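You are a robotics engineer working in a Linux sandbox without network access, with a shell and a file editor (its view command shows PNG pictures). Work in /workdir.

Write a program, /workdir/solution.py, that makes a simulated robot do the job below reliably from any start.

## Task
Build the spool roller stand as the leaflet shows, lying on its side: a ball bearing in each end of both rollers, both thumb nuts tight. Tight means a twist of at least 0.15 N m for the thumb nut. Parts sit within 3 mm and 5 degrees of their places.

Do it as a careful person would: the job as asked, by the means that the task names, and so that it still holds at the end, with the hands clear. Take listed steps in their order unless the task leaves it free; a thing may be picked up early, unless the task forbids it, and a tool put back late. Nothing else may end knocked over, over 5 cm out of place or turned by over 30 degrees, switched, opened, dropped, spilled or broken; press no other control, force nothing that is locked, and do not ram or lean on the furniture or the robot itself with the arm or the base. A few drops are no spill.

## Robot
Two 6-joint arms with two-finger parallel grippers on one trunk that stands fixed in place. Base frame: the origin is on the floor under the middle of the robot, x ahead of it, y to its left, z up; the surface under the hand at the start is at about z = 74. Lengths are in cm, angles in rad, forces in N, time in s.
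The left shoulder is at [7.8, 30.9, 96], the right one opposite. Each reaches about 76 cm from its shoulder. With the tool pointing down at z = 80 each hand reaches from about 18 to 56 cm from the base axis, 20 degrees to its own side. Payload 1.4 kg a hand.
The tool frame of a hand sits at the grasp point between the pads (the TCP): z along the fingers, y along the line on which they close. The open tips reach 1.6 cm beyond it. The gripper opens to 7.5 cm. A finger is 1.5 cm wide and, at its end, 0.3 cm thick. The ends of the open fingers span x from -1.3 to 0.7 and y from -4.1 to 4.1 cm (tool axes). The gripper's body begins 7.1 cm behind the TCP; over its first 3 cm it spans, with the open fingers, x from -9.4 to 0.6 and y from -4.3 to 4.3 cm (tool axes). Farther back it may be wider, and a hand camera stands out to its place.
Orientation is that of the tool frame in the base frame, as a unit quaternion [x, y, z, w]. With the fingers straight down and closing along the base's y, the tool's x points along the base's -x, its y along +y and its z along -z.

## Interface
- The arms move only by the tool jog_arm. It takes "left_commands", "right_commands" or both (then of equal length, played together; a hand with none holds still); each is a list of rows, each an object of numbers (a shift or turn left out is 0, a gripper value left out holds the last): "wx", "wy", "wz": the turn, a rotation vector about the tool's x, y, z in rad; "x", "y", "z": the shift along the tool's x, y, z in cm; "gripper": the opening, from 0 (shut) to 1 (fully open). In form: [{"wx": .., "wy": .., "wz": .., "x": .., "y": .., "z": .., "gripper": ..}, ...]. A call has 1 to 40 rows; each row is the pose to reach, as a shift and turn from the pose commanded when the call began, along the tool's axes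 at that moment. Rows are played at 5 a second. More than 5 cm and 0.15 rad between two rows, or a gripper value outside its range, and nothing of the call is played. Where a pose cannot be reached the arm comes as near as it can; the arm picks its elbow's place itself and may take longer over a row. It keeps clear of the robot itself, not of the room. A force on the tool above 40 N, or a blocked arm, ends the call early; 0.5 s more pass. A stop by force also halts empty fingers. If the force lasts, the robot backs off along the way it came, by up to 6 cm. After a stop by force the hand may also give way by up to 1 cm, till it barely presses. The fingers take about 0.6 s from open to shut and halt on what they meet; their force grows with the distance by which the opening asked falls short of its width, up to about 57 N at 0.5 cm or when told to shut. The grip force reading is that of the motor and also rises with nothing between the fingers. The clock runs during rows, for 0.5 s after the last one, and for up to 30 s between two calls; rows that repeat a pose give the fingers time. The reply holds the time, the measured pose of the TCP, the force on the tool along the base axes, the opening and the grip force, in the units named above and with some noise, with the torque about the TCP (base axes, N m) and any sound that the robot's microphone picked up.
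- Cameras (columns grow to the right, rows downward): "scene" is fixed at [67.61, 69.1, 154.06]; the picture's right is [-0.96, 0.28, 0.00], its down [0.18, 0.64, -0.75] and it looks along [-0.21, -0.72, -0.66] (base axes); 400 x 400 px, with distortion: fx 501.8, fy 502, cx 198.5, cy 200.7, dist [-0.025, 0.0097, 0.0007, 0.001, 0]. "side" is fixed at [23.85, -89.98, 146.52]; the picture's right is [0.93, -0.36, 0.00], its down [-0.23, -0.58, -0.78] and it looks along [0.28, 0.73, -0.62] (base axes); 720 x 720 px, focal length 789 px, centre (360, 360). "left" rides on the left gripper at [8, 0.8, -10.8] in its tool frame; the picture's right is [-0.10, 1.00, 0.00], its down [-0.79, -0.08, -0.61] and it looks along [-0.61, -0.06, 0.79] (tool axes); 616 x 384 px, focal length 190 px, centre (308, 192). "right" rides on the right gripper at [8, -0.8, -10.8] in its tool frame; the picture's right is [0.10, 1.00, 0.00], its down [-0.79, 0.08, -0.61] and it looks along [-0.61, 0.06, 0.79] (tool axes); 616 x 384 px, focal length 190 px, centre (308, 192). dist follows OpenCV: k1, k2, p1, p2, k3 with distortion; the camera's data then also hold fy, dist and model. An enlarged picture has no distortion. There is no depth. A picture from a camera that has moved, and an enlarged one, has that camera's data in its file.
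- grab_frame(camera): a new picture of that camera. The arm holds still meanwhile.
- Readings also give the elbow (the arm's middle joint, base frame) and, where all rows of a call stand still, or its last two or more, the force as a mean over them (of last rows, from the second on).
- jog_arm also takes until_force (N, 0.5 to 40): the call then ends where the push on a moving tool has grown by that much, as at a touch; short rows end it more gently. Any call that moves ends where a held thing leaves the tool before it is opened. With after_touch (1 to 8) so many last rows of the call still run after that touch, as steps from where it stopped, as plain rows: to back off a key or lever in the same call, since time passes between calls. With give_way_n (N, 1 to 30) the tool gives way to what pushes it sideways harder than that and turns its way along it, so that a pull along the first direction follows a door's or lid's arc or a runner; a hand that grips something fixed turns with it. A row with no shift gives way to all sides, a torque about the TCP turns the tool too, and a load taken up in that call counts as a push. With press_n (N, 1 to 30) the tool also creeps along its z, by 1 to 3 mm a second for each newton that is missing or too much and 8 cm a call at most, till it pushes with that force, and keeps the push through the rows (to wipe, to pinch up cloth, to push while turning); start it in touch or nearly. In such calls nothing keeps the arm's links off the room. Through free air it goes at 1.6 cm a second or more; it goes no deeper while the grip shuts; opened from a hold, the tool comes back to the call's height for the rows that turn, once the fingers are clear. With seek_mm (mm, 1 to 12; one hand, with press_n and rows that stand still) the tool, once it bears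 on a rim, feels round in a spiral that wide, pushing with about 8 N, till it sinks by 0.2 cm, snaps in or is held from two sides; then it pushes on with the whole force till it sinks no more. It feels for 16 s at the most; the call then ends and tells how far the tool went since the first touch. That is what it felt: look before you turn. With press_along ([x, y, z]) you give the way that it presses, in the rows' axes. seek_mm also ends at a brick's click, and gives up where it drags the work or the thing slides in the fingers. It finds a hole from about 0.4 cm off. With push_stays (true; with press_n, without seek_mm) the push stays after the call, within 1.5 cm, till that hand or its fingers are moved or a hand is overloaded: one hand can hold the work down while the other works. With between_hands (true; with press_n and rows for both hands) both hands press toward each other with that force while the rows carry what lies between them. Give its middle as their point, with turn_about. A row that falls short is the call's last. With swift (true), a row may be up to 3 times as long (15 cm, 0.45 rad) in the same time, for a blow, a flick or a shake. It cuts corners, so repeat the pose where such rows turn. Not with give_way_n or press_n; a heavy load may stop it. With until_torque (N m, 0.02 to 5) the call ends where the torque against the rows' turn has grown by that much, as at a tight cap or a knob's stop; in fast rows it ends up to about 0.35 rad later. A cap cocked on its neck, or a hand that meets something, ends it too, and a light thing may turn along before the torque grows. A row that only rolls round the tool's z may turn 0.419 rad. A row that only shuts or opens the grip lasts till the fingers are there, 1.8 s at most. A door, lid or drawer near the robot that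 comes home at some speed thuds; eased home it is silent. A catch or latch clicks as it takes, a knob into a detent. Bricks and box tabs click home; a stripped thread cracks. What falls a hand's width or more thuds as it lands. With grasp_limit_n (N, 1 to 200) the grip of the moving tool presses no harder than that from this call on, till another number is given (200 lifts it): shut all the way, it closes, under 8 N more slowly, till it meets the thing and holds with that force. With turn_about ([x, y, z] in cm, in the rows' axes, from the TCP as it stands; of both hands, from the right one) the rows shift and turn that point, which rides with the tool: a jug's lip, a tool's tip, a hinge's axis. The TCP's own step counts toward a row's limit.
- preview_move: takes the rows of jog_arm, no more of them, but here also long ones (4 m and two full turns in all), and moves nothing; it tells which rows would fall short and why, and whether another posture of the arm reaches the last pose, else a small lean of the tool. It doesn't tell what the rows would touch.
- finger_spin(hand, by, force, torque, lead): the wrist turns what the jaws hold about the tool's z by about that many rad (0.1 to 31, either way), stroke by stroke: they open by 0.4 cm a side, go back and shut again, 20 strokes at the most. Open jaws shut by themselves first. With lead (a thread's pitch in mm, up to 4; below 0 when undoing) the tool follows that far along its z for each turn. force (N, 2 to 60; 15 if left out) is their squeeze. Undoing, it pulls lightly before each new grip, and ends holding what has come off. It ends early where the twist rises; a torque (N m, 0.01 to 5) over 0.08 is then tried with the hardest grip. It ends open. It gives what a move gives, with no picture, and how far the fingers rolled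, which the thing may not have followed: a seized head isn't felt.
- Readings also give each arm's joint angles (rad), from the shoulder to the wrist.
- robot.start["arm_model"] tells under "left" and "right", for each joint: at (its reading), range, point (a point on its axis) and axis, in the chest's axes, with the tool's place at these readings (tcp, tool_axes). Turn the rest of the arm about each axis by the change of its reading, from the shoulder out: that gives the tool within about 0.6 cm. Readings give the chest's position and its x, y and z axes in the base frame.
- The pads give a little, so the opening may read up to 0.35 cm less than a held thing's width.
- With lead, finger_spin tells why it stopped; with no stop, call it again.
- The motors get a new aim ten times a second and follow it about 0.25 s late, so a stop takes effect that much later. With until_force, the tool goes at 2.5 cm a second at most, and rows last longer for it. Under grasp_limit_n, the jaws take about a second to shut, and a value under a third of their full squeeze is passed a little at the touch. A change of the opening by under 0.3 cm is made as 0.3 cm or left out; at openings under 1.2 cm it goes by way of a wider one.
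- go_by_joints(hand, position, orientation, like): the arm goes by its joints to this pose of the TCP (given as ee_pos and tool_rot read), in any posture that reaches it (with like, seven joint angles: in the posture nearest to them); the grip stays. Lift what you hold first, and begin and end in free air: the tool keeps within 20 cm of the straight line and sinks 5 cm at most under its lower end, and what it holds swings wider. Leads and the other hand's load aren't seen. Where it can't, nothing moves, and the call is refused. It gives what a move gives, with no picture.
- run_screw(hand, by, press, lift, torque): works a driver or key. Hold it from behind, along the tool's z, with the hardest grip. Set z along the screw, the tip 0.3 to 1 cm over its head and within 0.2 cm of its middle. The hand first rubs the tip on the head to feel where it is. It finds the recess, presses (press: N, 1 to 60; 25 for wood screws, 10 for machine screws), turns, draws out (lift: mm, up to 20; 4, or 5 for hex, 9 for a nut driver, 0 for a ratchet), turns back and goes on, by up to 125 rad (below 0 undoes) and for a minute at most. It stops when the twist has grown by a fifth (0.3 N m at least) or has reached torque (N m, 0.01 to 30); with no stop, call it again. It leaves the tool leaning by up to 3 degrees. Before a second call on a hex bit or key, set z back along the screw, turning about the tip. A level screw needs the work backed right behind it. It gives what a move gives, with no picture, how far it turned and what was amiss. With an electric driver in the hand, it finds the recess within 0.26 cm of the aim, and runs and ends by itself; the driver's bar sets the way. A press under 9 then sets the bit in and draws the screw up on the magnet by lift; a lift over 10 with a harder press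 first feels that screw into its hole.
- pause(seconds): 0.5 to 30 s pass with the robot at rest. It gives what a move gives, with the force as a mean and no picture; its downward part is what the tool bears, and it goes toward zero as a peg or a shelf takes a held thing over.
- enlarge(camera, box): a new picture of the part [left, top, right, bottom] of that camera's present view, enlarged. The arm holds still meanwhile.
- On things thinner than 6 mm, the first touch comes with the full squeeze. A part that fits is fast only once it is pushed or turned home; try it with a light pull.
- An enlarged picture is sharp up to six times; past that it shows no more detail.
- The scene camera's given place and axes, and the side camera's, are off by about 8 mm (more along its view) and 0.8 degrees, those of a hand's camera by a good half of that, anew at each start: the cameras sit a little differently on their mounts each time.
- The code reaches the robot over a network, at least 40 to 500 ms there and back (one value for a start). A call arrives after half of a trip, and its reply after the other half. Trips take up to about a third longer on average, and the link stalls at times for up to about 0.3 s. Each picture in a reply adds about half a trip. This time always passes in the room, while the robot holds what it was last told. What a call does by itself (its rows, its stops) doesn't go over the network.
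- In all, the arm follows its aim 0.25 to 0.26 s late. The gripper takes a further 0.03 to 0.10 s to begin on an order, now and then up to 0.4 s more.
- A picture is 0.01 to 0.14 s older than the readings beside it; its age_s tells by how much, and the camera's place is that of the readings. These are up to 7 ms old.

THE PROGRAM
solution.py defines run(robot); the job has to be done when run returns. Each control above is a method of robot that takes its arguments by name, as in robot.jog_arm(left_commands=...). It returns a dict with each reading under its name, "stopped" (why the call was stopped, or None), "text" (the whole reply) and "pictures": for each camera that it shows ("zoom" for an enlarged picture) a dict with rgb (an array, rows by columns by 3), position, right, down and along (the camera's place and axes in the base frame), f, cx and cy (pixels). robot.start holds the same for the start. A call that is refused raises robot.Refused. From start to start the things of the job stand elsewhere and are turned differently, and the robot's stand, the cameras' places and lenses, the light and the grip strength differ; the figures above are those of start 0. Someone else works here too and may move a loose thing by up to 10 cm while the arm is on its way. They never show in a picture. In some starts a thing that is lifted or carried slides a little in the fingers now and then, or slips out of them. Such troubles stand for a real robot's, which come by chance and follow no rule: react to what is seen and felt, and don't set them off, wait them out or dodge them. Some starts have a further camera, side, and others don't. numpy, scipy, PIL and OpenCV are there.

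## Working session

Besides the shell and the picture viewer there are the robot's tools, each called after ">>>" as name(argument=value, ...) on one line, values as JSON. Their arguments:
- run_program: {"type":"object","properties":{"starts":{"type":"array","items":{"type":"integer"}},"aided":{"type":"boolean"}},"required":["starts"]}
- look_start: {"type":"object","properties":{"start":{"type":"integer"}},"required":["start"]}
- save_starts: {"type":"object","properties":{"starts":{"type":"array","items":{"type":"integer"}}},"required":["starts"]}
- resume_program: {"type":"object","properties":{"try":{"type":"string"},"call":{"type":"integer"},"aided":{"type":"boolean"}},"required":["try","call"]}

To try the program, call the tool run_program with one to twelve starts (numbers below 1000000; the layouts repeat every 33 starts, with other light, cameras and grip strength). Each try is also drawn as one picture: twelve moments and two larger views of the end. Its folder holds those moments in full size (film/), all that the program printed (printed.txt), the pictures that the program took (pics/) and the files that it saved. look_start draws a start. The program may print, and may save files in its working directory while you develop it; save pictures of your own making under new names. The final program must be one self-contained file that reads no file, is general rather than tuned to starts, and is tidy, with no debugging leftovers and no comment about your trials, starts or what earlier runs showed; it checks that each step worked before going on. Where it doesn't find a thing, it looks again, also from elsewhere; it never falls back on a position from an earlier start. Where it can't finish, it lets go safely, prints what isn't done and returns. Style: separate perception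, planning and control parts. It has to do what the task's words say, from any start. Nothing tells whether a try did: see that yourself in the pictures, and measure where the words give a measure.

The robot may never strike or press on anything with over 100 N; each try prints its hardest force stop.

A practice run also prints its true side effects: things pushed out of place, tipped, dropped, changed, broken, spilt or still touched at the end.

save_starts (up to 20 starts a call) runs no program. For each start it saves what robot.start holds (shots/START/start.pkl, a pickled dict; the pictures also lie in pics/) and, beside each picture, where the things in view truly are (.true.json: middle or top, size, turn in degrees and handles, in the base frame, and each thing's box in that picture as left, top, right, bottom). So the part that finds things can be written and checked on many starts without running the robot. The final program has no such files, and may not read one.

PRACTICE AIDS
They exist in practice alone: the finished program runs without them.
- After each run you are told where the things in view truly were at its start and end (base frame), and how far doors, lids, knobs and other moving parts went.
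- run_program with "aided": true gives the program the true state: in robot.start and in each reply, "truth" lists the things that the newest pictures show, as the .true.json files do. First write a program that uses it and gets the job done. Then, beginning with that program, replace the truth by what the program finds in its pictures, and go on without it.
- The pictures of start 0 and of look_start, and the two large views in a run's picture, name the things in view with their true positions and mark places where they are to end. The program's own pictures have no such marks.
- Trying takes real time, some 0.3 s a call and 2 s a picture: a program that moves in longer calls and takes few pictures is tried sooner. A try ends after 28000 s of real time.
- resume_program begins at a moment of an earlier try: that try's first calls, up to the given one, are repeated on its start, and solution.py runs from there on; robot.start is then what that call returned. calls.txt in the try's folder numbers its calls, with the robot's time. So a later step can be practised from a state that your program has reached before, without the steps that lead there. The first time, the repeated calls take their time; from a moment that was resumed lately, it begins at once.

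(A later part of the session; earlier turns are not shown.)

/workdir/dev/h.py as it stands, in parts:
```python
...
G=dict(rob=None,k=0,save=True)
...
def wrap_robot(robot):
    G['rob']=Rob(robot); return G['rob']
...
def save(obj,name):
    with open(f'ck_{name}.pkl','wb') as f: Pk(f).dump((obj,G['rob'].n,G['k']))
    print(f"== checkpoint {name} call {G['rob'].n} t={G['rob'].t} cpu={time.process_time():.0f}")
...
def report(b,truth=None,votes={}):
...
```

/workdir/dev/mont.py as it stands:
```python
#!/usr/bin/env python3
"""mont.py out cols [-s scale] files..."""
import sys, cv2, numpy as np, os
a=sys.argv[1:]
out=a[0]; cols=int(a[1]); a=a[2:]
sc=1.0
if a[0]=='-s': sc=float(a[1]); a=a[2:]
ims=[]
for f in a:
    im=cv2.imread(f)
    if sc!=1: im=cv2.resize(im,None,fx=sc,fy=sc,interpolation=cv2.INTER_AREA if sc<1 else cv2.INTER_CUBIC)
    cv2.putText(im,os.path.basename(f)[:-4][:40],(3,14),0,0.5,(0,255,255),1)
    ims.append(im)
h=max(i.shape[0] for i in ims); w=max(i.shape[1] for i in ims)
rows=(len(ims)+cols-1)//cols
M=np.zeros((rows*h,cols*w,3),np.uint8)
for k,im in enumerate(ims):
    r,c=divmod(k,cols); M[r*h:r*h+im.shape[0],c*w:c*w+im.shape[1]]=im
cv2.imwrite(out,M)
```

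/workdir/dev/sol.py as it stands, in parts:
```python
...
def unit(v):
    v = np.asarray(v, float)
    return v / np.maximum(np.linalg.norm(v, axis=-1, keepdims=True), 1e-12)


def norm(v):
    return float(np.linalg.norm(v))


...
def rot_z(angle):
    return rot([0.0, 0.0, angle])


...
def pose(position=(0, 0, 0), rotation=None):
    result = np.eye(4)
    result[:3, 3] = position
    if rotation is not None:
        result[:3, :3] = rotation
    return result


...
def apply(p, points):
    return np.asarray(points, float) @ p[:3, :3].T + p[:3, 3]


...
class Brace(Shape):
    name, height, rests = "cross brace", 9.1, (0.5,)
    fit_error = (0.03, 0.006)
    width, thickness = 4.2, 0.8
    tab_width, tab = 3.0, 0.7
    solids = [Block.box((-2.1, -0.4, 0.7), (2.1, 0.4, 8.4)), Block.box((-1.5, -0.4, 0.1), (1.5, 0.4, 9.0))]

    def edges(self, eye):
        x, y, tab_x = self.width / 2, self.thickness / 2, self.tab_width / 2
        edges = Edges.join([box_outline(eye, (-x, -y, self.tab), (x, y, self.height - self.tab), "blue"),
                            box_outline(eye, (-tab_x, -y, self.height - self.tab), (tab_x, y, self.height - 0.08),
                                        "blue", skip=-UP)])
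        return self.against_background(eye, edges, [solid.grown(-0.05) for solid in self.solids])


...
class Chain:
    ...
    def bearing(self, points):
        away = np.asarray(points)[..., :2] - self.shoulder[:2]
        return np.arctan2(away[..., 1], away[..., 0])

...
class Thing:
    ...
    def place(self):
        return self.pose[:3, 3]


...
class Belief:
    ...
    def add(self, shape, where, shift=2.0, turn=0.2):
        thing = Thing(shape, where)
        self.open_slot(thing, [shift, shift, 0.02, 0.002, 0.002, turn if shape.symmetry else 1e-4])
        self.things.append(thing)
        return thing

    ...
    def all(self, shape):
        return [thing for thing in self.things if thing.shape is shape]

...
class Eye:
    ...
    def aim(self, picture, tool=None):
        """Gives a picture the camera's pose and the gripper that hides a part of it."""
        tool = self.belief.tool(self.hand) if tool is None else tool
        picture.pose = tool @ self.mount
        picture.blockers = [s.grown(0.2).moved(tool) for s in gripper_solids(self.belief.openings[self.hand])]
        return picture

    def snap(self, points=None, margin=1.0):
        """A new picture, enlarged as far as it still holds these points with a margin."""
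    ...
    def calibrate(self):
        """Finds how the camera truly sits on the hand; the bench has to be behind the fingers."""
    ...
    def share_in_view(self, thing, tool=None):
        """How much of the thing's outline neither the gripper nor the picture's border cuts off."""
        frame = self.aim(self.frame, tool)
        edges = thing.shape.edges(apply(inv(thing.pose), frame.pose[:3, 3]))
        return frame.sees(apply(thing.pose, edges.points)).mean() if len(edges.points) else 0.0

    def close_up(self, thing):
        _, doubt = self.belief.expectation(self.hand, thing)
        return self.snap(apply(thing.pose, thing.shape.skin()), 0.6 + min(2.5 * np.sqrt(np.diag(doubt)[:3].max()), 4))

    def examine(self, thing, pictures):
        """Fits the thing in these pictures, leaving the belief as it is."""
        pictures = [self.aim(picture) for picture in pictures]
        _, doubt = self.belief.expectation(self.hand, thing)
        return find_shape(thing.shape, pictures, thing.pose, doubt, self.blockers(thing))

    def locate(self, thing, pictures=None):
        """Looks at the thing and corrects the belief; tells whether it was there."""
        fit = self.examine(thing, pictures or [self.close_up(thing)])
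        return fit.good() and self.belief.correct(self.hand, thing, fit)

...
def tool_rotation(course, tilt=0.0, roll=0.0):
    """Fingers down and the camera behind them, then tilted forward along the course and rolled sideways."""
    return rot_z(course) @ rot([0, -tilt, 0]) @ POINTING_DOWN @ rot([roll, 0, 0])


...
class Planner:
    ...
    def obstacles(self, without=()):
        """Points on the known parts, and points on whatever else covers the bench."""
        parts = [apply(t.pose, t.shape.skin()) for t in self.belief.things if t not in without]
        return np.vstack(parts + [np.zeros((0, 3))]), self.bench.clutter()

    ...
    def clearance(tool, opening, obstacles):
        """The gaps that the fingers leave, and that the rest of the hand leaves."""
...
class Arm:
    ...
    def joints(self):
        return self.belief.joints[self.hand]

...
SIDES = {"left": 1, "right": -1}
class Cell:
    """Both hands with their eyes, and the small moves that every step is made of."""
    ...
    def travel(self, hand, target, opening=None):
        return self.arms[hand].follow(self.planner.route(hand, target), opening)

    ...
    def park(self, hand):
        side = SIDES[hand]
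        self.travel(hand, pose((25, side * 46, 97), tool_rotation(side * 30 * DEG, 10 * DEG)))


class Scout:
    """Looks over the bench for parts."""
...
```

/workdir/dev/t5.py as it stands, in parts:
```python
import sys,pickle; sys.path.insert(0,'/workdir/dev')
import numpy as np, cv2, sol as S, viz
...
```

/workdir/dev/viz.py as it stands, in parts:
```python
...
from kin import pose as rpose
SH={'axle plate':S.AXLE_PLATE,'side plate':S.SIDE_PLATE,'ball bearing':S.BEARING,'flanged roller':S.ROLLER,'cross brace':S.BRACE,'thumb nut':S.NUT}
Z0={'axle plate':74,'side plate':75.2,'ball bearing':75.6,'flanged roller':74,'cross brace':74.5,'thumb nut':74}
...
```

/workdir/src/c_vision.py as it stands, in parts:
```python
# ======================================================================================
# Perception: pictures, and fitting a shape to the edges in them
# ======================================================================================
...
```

```bash
cd /workdir/runs/008_start10; head -c 9000 printed.txt | cut -c1-150; ls f | wc -l; head -20 calls.txt
```

```text
   fit   1 [4] axle plate 177/234 at [ 49.68 -19.45  72.77] d [-2.45 -1.18 -1.23] [-0.35 -1.54 -2.39] sd [2.23 3.32 2.78]
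   fit   2 [5] axle plate 139/235 at [ 49.03 -18.82  73.52] d [-1.82 -0.53 -0.48] [ 1.88 -0.57 -3.5 ] sd [2.23 3.32 2.78]
   fit   3 [5] axle plate 212/231 at [33.7  -2.06 72.46] d [-1.71  0.17 -1.54] [-1.37 -2.21 -4.55] sd [2.26 2.68 1.72]
   fit   4 [6] axle plate 200/231 at [33.71 -2.1  72.37] d [-1.74  0.19 -1.63] [-1.34 -2.25 -4.61] sd [2.26 2.68 1.72]
   fit   5 [6] side plate 217/218 at [ 49.45 -18.97  73.07] d [-3.97 -1.95 -2.13] [ 0.24 -1.83 -2.13] sd [2.17 3.21 2.68]
   fit   6 [7] side plate 193/218 at [ 49.64 -19.34  72.79] d [-4.34 -2.14 -2.41] [-0.07 -2.7  -1.43] sd [2.17 3.21 2.68]
   fit   7 [7] side plate 174/218 at [32.97 -1.01 74.61] d [-1.58  0.07 -0.59] [-0.65  0.39  6.12] sd [1.21 1.21 0.21]
   fit   8 [8] side plate 186/218 at [33.02 -1.24 74.26] d [-1.81  0.11 -0.94] [-0.93  0.2   6.15] sd [1.21 1.21 0.21]
   fit   9 [8] cross brac 169/171 at [ 51.48 -34.43  74.51] d [ 1.48 -3.43  0.01] [  0.07  -0.04 -68.04] sd [1.53 1.25 0.11]
   fit  10 [9] cross brac 146/174 at [ 51.29 -33.97  74.56] d [ 1.29 -2.97  0.06] [ -0.15  -0.   -67.37] sd [1.53 1.25 0.11]
   fit  11 [9] roller     130/145 at [44.2  38.97 74.57] d [1.2  0.47 0.57] [ 0.3   0.24 -0.65] sd [1.36 1.14 0.24]
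   fit  12 [10] roller     101/144 at [44.32 39.01 74.54] d [1.32 0.51 0.54] [ 0.73 -1.   -1.04] sd [1.36 1.14 0.24]
   fit  13 [10] roller      40/153 at [ 66.8  -18.88  74.04] d [ 1.3  -1.38  0.04] [ 0.03 -0.11 -0.09] sd [1.18 1.18 0.11]
   fit  14 [10] roller      21/111 at [29.95 22.9  73.99] d [-0.05  1.9  -0.01] [-0.08 -0.02 -0.2 ] sd [1.12 1.11 0.08]
   fit  15 [10] roller      22/128 at [31.41 33.97 73.99] d [-1.59 -2.03 -0.01] [0.07 0.01 0.55] sd [1.18 1.11 0.07]
   fit  16 [10] roller       0/  0 at [43.27 38.72 74.  ] d [-3.23 -2.28  0.  ] [0. 0. 0.] sd [1.21 1.11 0.07]
   fit  17 [10] roller      39/ 67 at [66.04 -5.22 73.96] d [-0.46  1.78 -0.04] [0.04 0.01 0.45] sd [1.13 1.18 0.1 ]
   fit  18 [11] roller      15/ 70 at [65.67 -5.05 73.95] d [-0.83  1.95 -0.05] [0.07 0.01 0.45] sd [1.13 1.18 0.1 ]
   fit  19 [11] roller      18/102 at [30.71 27.21 73.99] d [-0.29  2.71 -0.01] [-0.01 -0.07 -0.2 ] sd [1.13 1.11 0.07]
   fit  20 [11] roller      26/104 at [30.85 28.33 74.  ] d [-0.65  0.33 -0.  ] [-0.07 -0.04  0.07] sd [1.15 1.11 0.07]
   fit  21 [11] roller      33/120 at [31.25 32.59 73.99] d [-0.75  1.59 -0.01] [ 0.   -0.08  0.03] sd [1.16 1.11 0.07]
   fit  22 [11] roller      52/149 at [59.18 20.95 74.01] d [ 1.68 -0.55  0.01] [-0.07 -0.04 -0.32] sd [1.12 1.14 0.08]
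   fit  23 [11] roller      38/152 at [63.86 67.59 74.01] d [-1.64  2.59  0.01] [0.06 0.05 1.02] sd [1.4  1.18 0.13]
   fit  24 [11] thumb nut   43/ 72 at [ 34.94 -18.67  73.98] d [ 0.44  0.08 -0.02] [0.19 0.38 0.14] sd [1.19 1.11 0.11]
   fit  25 [12] thumb nut   35/ 72 at [ 34.97 -18.67  74.04] d [0.47 0.08 0.04] [0.99 0.32 0.08] sd [1.19 1.11 0.11]
   fit  26 [12] thumb nut   41/ 72 at [ 78.46 -52.41  73.92] d [-0.04  1.09 -0.08] [-0.32  0.2   0.28] sd [1.46 1.26 0.17]
   fit  27 [13] thumb nut   31/ 72 at [ 77.9  -52.09  73.83] d [-0.6   1.41 -0.17] [3.19 0.12 0.27] sd [1.46 1.26 0.17]
   fit  28 [13] thumb nut   36/ 72 at [60.24 68.04 74.04] d [1.24 0.54 0.04] [ 0.01 -0.08 -0.39] sd [1.43 1.15 0.12]
   fit  29 [13] thumb nut   25/ 72 at [43.18 68.68 74.01] d [2.43 0.68 0.01] [ 0.02 -0.03 -0.93] sd [1.43 1.11 0.1 ]
   fit  30 [13] thumb nut   31/ 72 at [46.42 68.65 74.01] d [0.17 0.15 0.01] [-0.01  0.13 -0.05] sd [1.44 1.11 0.1 ]
   fit  31 [13] thumb nut   37/ 72 at [60.33 68.14 73.99] d [-0.67 -0.61 -0.01] [ 0.05 -0.05  0.16] sd [1.44 1.15 0.13]
   fit  32 [13] thumb nut   25/ 72 at [45.94 68.64 74.02] d [1.94 1.14 0.02] [-0.18  0.11 -0.71] sd [1.43 1.11 0.1 ]
   fit  33 [13] bearing     23/ 80 at [ 48.9  -23.96  75.59] d [-0.35  0.79 -0.01] [-0.07  0.02 -0.01] sd [1.22 1.12 0.1 ]
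   fit  34 [13] bearing     25/ 80 at [ 71.9  -21.17  75.76] d [ 5.15 -3.67  0.16] [-0.08 -0.03 -0.02] sd [1.18 1.18 0.11]
   fit  35 [13] bearing     41/ 80 at [65.36 -8.07 75.62] d [ 0.36 -0.07  0.02] [-0.23 -0.21  0.  ] sd [1.14 1.17 0.1 ]
   fit  36 [13] bearing     25/ 80 at [ 72.07 -21.28  75.72] d [ 3.32 -2.53  0.12] [-0.14 -0.05 -0.09] sd [1.19 1.19 0.11]
   fit  37 [13] bearing     24/ 80 at [ 67.79 -16.3   75.65] d [ 1.54 -1.55  0.05] [-0.08 -0.03 -0.15] sd [1.16 1.18 0.11]
   fit  38 [13] bearing     41/ 80 at [65.44 -8.15 75.57] d [-0.06  2.1  -0.03] [-0.25 -0.17  0.52] sd [1.15 1.18 0.1 ]
   fit  39 [15] axle plate 217/240 at [35.64  0.19 76.58] d [1.03 0.4  2.58] [-0.21  1.87 -2.82] sd [1.16 1.24 0.45]
   fit  40 [16] axle plate 199/239 at [35.68  0.15 76.5 ] d [0.98 0.39 2.5 ] [-0.26  0.75 -2.87] sd [1.16 1.24 0.45]
   fit  41 [16] roller     135/148 at [54.86 13.33 73.88] d [ 1.86  0.83 -0.12] [-0.08 -0.07 -0.31] sd [1.16 1.14 0.1 ]
   fit  42 [17] roller     126/148 at [54.97 13.32 73.77] d [ 1.97  0.82 -0.23] [ 0.08 -0.2  -0.4 ] sd [1.16 1.14 0.1 ]
   fit  43 [17] roller      41/151 at [ 69.41 -18.51  74.  ] d [ 0.41 -0.51 -0.  ] [ 0.07 -0.05 -0.07] sd [1.12 1.17 0.11]
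   fit  44 [17] roller       5/ 57 at [21.18 -9.82 74.01] d [-1.82  1.18  0.01] [ 0.02  0.03 -0.41] sd [1.1  1.12 0.08]
   fit  45 [17] roller       7/127 at [ 23.06 -13.66  74.  ] d [ 0.56  0.84 -0.  ] [ 0.    0.01 -0.09] sd [1.11 1.13 0.08]
   fit  46 [17] roller       9/ 99 at [ 22.69 -23.56  74.02] d [ 0.19 -2.56  0.02] [-0.02 -0.03  0.53] sd [1.13 1.13 0.09]
   fit  47 [17] roller       6/ 73 at [23.27 -8.35 74.  ] d [-0.73 -0.85  0.  ] [-0.   -0.01  0.11] sd [1.1  1.12 0.07]
   fit  48 [17] roller      41/151 at [ 68.83 -16.71  74.05] d [ 2.33 -0.71  0.05] [-0.07 -0.05  0.11] sd [1.11 1.16 0.11]
   fit  49 [17] roller       6/ 90 at [ 20.9 -17.2  74. ] d [-1.1  0.3  0. ] [ 0.01  0.01 -0.24] sd [1.12 1.13 0.08]
   fit  50 [17] roller      47/152 at [68.7  -3.81 74.08] d [ 2.7  -1.31  0.08] [-0.1  -0.11 -0.33] sd [1.09 1.16 0.08]
   fit  51 [17] roller      24/ 88 at [ 86.75 -26.86  73.96] d [-0.25  0.64 -0.04] [0.02 0.02 0.17] sd [1.16 1.3  0.17]
   fit  52 [17] thumb nut   42/ 72 at [ 27.05 -15.67  73.98] d [ 0.55  0.08 -0.02] [-0.3   0.13  0.07] sd [1.11 1.11 0.09]
   fit  53 [18] thumb nut   51/ 72 at [ 27.08 -15.74  74.07] d [0.58 0.01 0.07] [-1.42  1.    0.07] sd [1.11 1.11 0.09]
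   fit  54 [18] thumb nut   42/ 72 at [ 37.7  -17.7   73.99] d [ 0.2   0.55 -0.01] [-0.23  0.05  0.02] sd [1.1  1.08 0.08]
   fit  55 [19] thumb nut   42/ 72 at [ 37.78 -17.86  74.03] d [0.28 0.39 0.03] [-0.8   0.51  0.02] sd [1.1  1.08 0.08]
   fit  56 [19] thumb nut   49/ 72 at [ 63.63 -80.17  75.  ] d [ 0.38 -5.92  1.  ] [-1.07 -0.72 -0.62] sd [1.5  1.13 0.23]
   fit  57 [20] thumb nut   23/ 72 at [ 64.2  -80.31  75.03] d [ 0.95 -6.06  1.03] [-3.74 -0.55 -0.44] sd [1.5  1.13 0.23]
   fit  58 [20] bearing     14/ 14 at [65.51  0.88 75.6 ] d [1.01 1.38 0.  ] [-0.03  0.01  0.3 ] sd [1.08 1.14 0.07]
   fit  59 [21] bearing     16/ 80 at [65.22 -0.71 75.61] d [ 0.72 -0.21  0.01] [ 0.01 -0.03 -0.08] sd [1.08 1.14 0.07]
   fit  60 [21] bearing     10/ 71 at [34.68  4.01 75.6 ] d [0.93 1.51 0.  ] [-0.01  0.01 -0.14] sd [1.08 1.08 0.05]
   fit  61 [21] bearing     29/ 80 at [ 74.63 -19.61  75.75] d [ 4.63 -2.36  0.15] [-0.23 -0.1  -0.12] sd [1.1  1.17 0.11]
   fit  62 [21] bearing     41/ 80 at [67.99 -7.46 75.6 ] d [ 0.24  2.54 -0.  ] [-0.14 -0.23  0.68] sd [1.08 1.15 0.09]
   fit  63 [21] bearing     24/ 80 at [ 70.73 -15.38  75.68] d [ 2.48 -2.38  0.08] [-0.14 -0.06 -0.44] sd [1.09 1.16 0.1 ]
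   fit  64 [21] bearing     15/ 80 at [ 74.07 -16.63  75.73] d [ 5.32 -1.38  0.13] [-0.11 -0.07  0.14] sd [1.09 1.16 0.11]
   fit  65 [23] axle plate 210/237 at [34.82 -0.43 73.5 ] d [ 0.58  0.52 -0.52] [-0.35 -0.61 -0.05] sd [0.34 0.36 0.22]
   fit  66 [23] roller     134/146 at [53.78 13.24 74.09] d [0.08 0.24 0.1 ] [-0.14 -0.02  0.37] sd [0.08 0.1  0.11]
   fit  67 [23] roller      50/153 at [ 69.67 -19.08  74.11] d [ 1.17 -1.58  0.11] [-0.07 -0.14 -0.24] sd [1.1  1.14 0.15]
   fit  68 [23] roller      57/ 61 at [53.97 12.87 73.96] d [-2.03  2.37 -0.04] [-0.04  0.07  0.46] sd [1.06 1.1  0.08]
   fit  69 [24] roller      10/ 10 at [53.93 12.93 73.97] d [-2.07  2.43 -0.03] [-0.01  0.04  0.45] sd [1.06 1.1  0.08]
   fit  70 [24] roller      33/149 at [62.03 20.31 73.99] d [ 2.03  0.31 -0.01] [-0.07 -0.06 -0.14] sd [1.08 1.11 0.09]
   fit  71 [24] roller       6/ 94 at [25.16  4.45 74.  ] d [ 0.66 -0.55  0.  ] [0.   0.01 0.04] sd [1.06 1.07 0.08]
   fit  72 [24] roller      43/153 at [ 69.28 -17.87  74.17] d [ 2.78 -2.87  0.17] [-0.16 -0.18 -0.34] sd [1.09 1.13 0.14]
   fit  73 [24] roller       8/ 77 at [21.42  0.54 74.03] d [-1.08 -1.96  0.03] [0.02 0.06 0.14] sd [1.06 1.07 0.08]
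   fit  74 [24] roller       7/111 at [21.36 -1.49 74.02] d [-1.64 -0.99  0.02] [0.02 0.05 0.01] sd [1.06 1.07 0.08]
   fit  75 [24] thumb nut   41/ 72 at [ 27.01 -16.52  74.03] d [ 0.08 -0.08  0.02] [-0.49  0.16 -0.03] sd [0.1  0.11 0.
52
1 5.4 s jog_arm
2 9.0 s jog_arm
3 9.2 s enlarge
4 10.5 s grab_frame
5 11.7 s enlarge
6 14.2 s enlarge
7 17.0 s enlarge
8 19.5 s enlarge
9 22.4 s enlarge
10 28.6 s enlarge
11 29.6 s enlarge
12 31.1 s enlarge
13 31.7 s enlarge
14 37.3 s jog_arm
15 37.5 s grab_frame
16 39.4 s enlarge
17 42.1 s enlarge
18 43.6 s enlarge
19 44.1 s enlarge
20 44.7 s enlarge
```

```bash
cd /workdir/runs/008_start10; ls f | tr '\n' ' '; python3 ../../dev/mont.py ../../view/a.png 3 f/002* f/004* f/006* f/010* f/012* f/025* f/040* f/042* f/053* ; grep bearing printed.txt | awk '{split($0,a,"bearing"); print a[2]}' | awk -F/ '$1>50' | head -20
```

```text
002_axle.jpg 004_axle.jpg 006_side.jpg 008_side.jpg 010_cross.jpg 012_roller.jpg 018_roller.jpg 025_thumb.jpg 027_thumb.jpg 040_axle.jpg 042_roller.jpg 053_thumb.jpg 055_thumb.jpg 057_thumb.jpg 059_bearing.jpg 069_roller.jpg 077_thumb.jpg 079_thumb.jpg 083_bearing.jpg 093_roller.jpg 095_thumb.jpg 105_roller.jpg 114_thumb.jpg 129_thumb.jpg 159_thumb.jpg 161_thumb.jpg 166_thumb.jpg 169_thumb.jpg 173_bearing.jpg 182_cross.jpg 195_roller.jpg 199_thumb.jpg 203_thumb.jpg 206_thumb.jpg 208_thumb.jpg 212_bearing.jpg 224_roller.jpg 226_roller.jpg 237_thumb.jpg 241_thumb.jpg 257_thumb.jpg 259_thumb.jpg 261_thumb.jpg 265_thumb.jpg 285_thumb.jpg 288_thumb.jpg 301_roller.jpg 308_thumb.jpg 311_thumb.jpg 313_thumb.jpg 316_thumb.jpg 320_thumb.jpg      52/ 62 at [32.31 18.07 75.57] d [-0.19  0.07 -0.03] [-0.93  0.47 -0.01] sd [1.04 1.04 0.08]
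     64/ 80 at [32.19 17.94 75.59] d [ 0.01 -0.01 -0.01] [ 0.29 -0.12  0.01] sd [0.07 0.11 0.06]
     54/ 80 at [33.53 28.13 75.6 ] d [ 0.28  0.13 -0.  ] [ 0.13 -0.19 -0.01] sd [1.04 1.03 0.06]
     80/ 80 at [33.47 28.33 75.55] d [ 0.22  0.33 -0.05] [-1.17 -0.17 -0.  ] sd [1.04 1.03 0.06]
```

View /workdir/view/a.png

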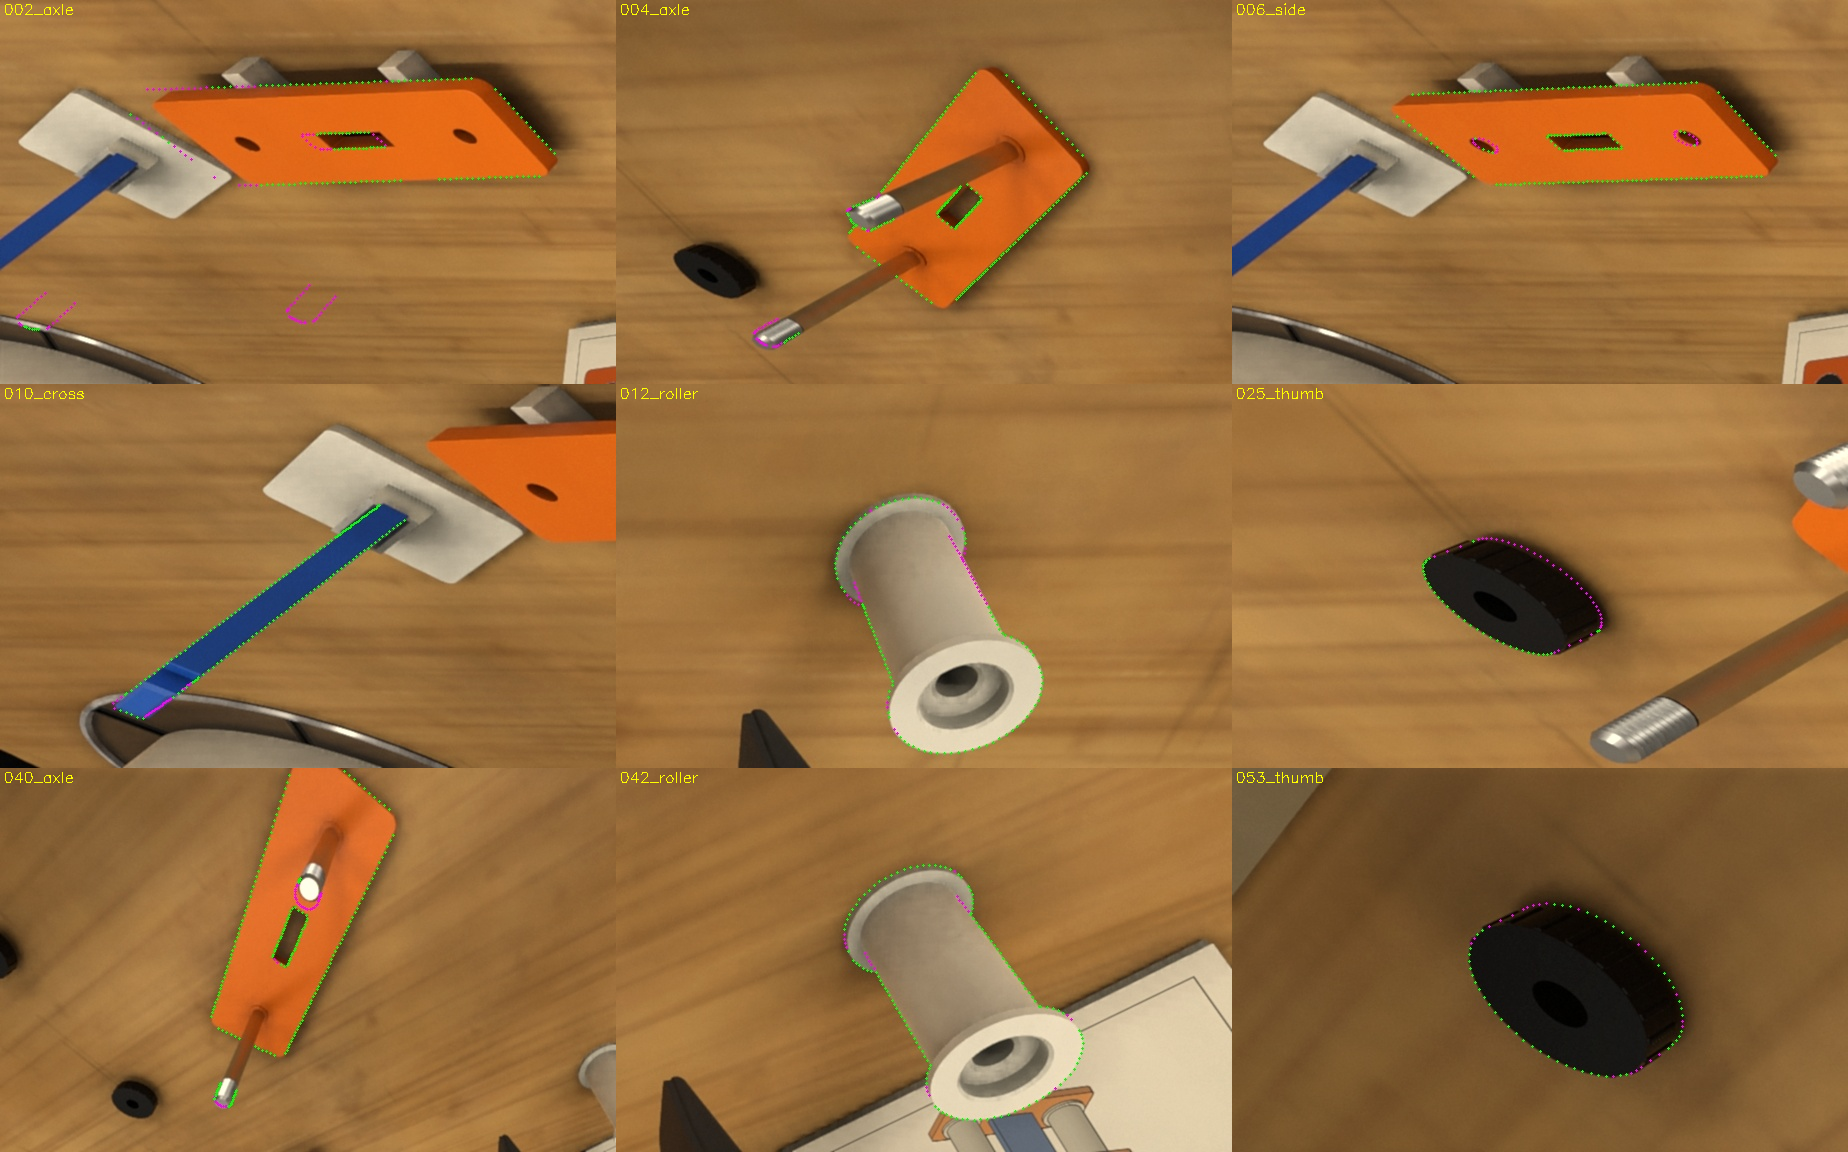

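```bash
cd /workdir/runs/005_start4; python3 ../../dev/mont.py ../../view/a.png 3 p_zbearing.png p_zbrace.png p_znut.png p_zplate.png p_zroller.png p_ax0.png; ls ../006_start4/*.png | tr '\n' ' '
```

```text
../006_start4/film.png ../006_start4/p_s0.png ../006_start4/p_s1.png ../006_start4/p_s2.png ../006_start4/p_s3.png ../006_start4/p_s4.png 
```

View /workdir/view/a.png

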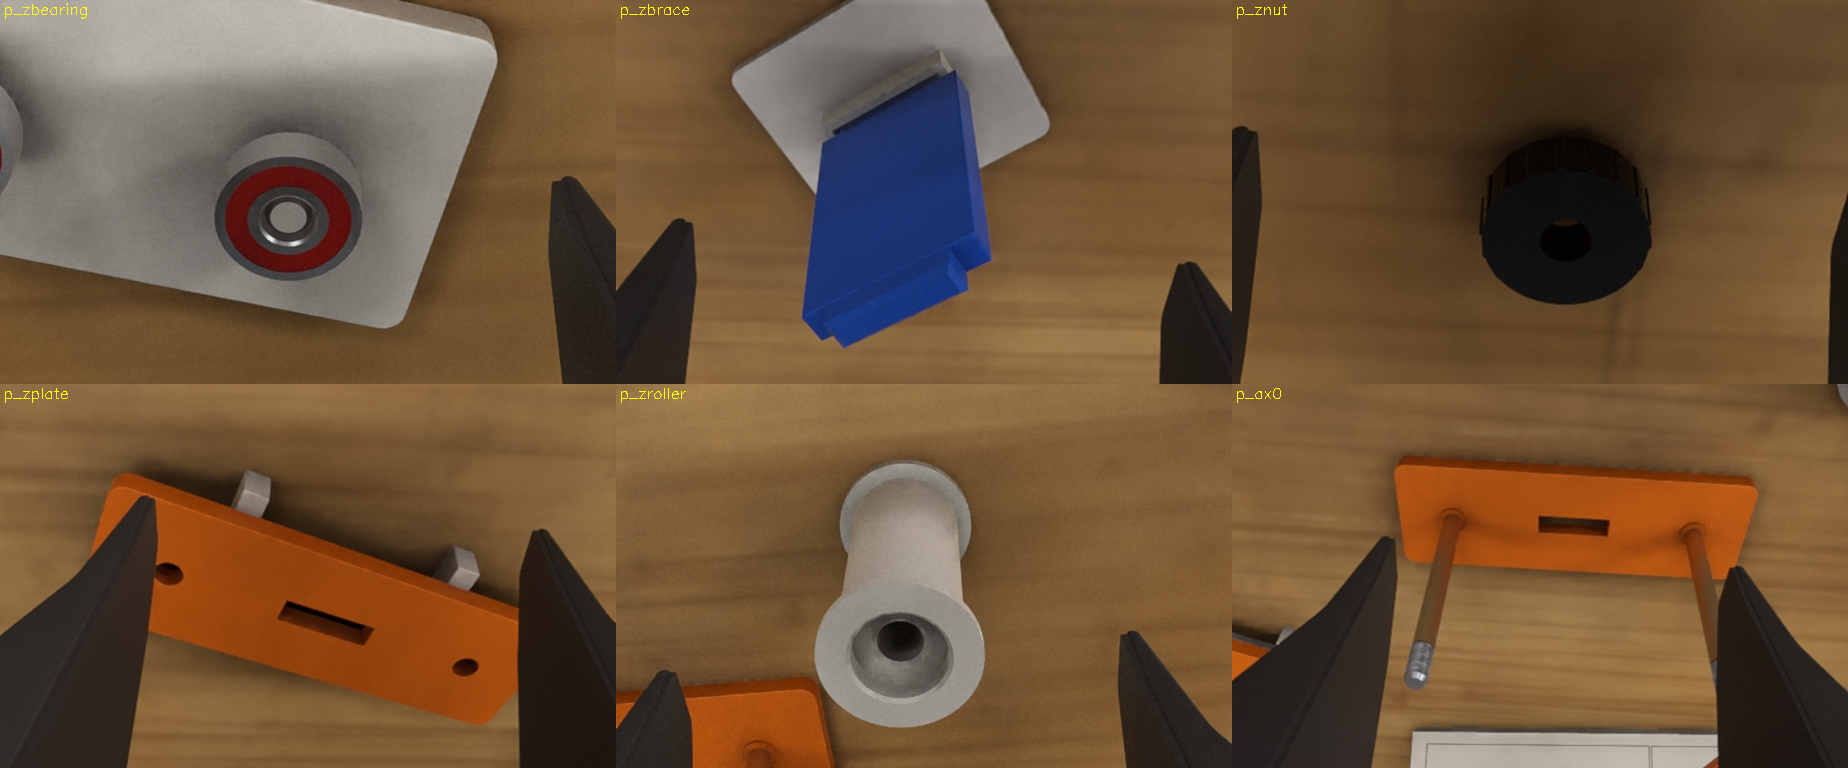

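```bash
cd /workdir; cat > solution.py <<'E'
import sys,os,pickle; sys.path.insert(0,'/workdir/dev')
import h as H, sol as S, numpy as np, cv2
SH={'axle plate':S.AXLE_PLATE,'side plate':S.SIDE_PLATE,'cross brace':S.BRACE,'flanged roller':S.ROLLER,'ball bearing':S.BEARING,'thumb nut':S.NUT}
def run(robot):
    H.G['save']=False
    rob=H.wrap_robot(robot); cell=S.Cell(rob); b=cell.belief; data=[]
    full=os.getcwd().endswith(('start10','start4'))
    for n,sh in SH.items():
        for t in robot.start['truth']:
            if t['name']==n: b.add(sh,S.pose([*t['centre'][:2],74+sh.rests[0]],S.rot_z(t['yaw']*S.DEG)),0.04,0.006)
    def keep(tag,hand,P):
        cell.eyes[hand].aim(P)
        data.append(dict(tag=tag,hand=hand,raw=rob.last['pictures'],gains=cell.eyes[hand].gains,pose=P.pose,joints=b.joints[hand],mount=cell.eyes[hand].mount,opening=b.openings[hand]))
    def wide(hand):
        eye=cell.eyes[hand]; P=eye.snap()
        for t in b.things:
            if t.shape not in(S.NUT,S.BEARING) and eye.share_in_view(t)>.7: eye.locate(t,[P])
        keep('wide',hand,P)
    for hand in('left','right'):
        cell.park('right' if hand=='left' else 'left'); side=S.SIDES[hand]; eye=cell.eyes[hand]
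        for k,((x,y,z),course,tilt) in enumerate(S.Scout.VIEWS):
            cell.travel(hand,S.pose((x,side*y,z),S.tool_rotation(side*course*S.DEG,tilt*S.DEG)))
            if k==0: print('cal',eye.calibrate(),eye.mount[:3,3])
            wide(hand)
        if not full: continue
        for sh in ([S.AXLE_PLATE,S.ROLLER,S.BEARING] if hand=='left' else [S.SIDE_PLATE,S.BRACE,S.NUT]):
            t=min(b.all(sh),key=lambda t:abs(S.norm(t.place[:2]-[6,30*side])-38))
            brg=b.chains[hand].bearing(t.place)
            for course,tilt,back in((0,25,0),(-50,10,0),(50,10,0),(0,0,-8),(10,48,1)):
                R=S.tool_rotation(brg+course*S.DEG,tilt*S.DEG); mid=t.place+S.UP*sh.height/2
                d=S.unit(R@[-(0.5+back*.05),0,1]); top=max(t.place[2]+sh.height+2.5,81)
                cam=mid-d*(17 if sh.height<2 and not isinstance(sh,S.Plate) else 24); T=S.pose(cam-R@eye.mount[:3,3],R); T[2,3]=max(T[2,3],top)
                if cell.planner.clearance(T,7.5,(cell.planner.obstacles()[0],np.zeros((0,3))))[1]<1.5 or cell.planner.clearance(T,7.5,(cell.planner.obstacles()[0],np.zeros((0,3))))[0]<1: T[2,3]=max(T[2,3],87.5)
                cell.travel(hand,T); wide(hand)
                P=eye.close_up(t); keep(sh.name,hand,P); eye.examine(t,[P])
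                if sh is S.AXLE_PLATE:
                    for x in(-5,5): keep('tip',hand,eye.snap(S.apply(t.pose,[[x,0,10],[x,0,9]]),1))
                    keep('collar',hand,eye.snap(S.apply(t.pose,[[5,0,1],[0,0,1]]),2))
    H.report(b,robot.start['truth'])
    pickle.dump(dict(data=data,truth=robot.start['truth'],things=[(t.shape.name,t.pose) for t in b.things],start={k:v for k,v in robot.start.items()}),open('data.pkl','wb'))
    cell.park('right'); H.save(cell,'survey')
E
```

```text
(no output)
```

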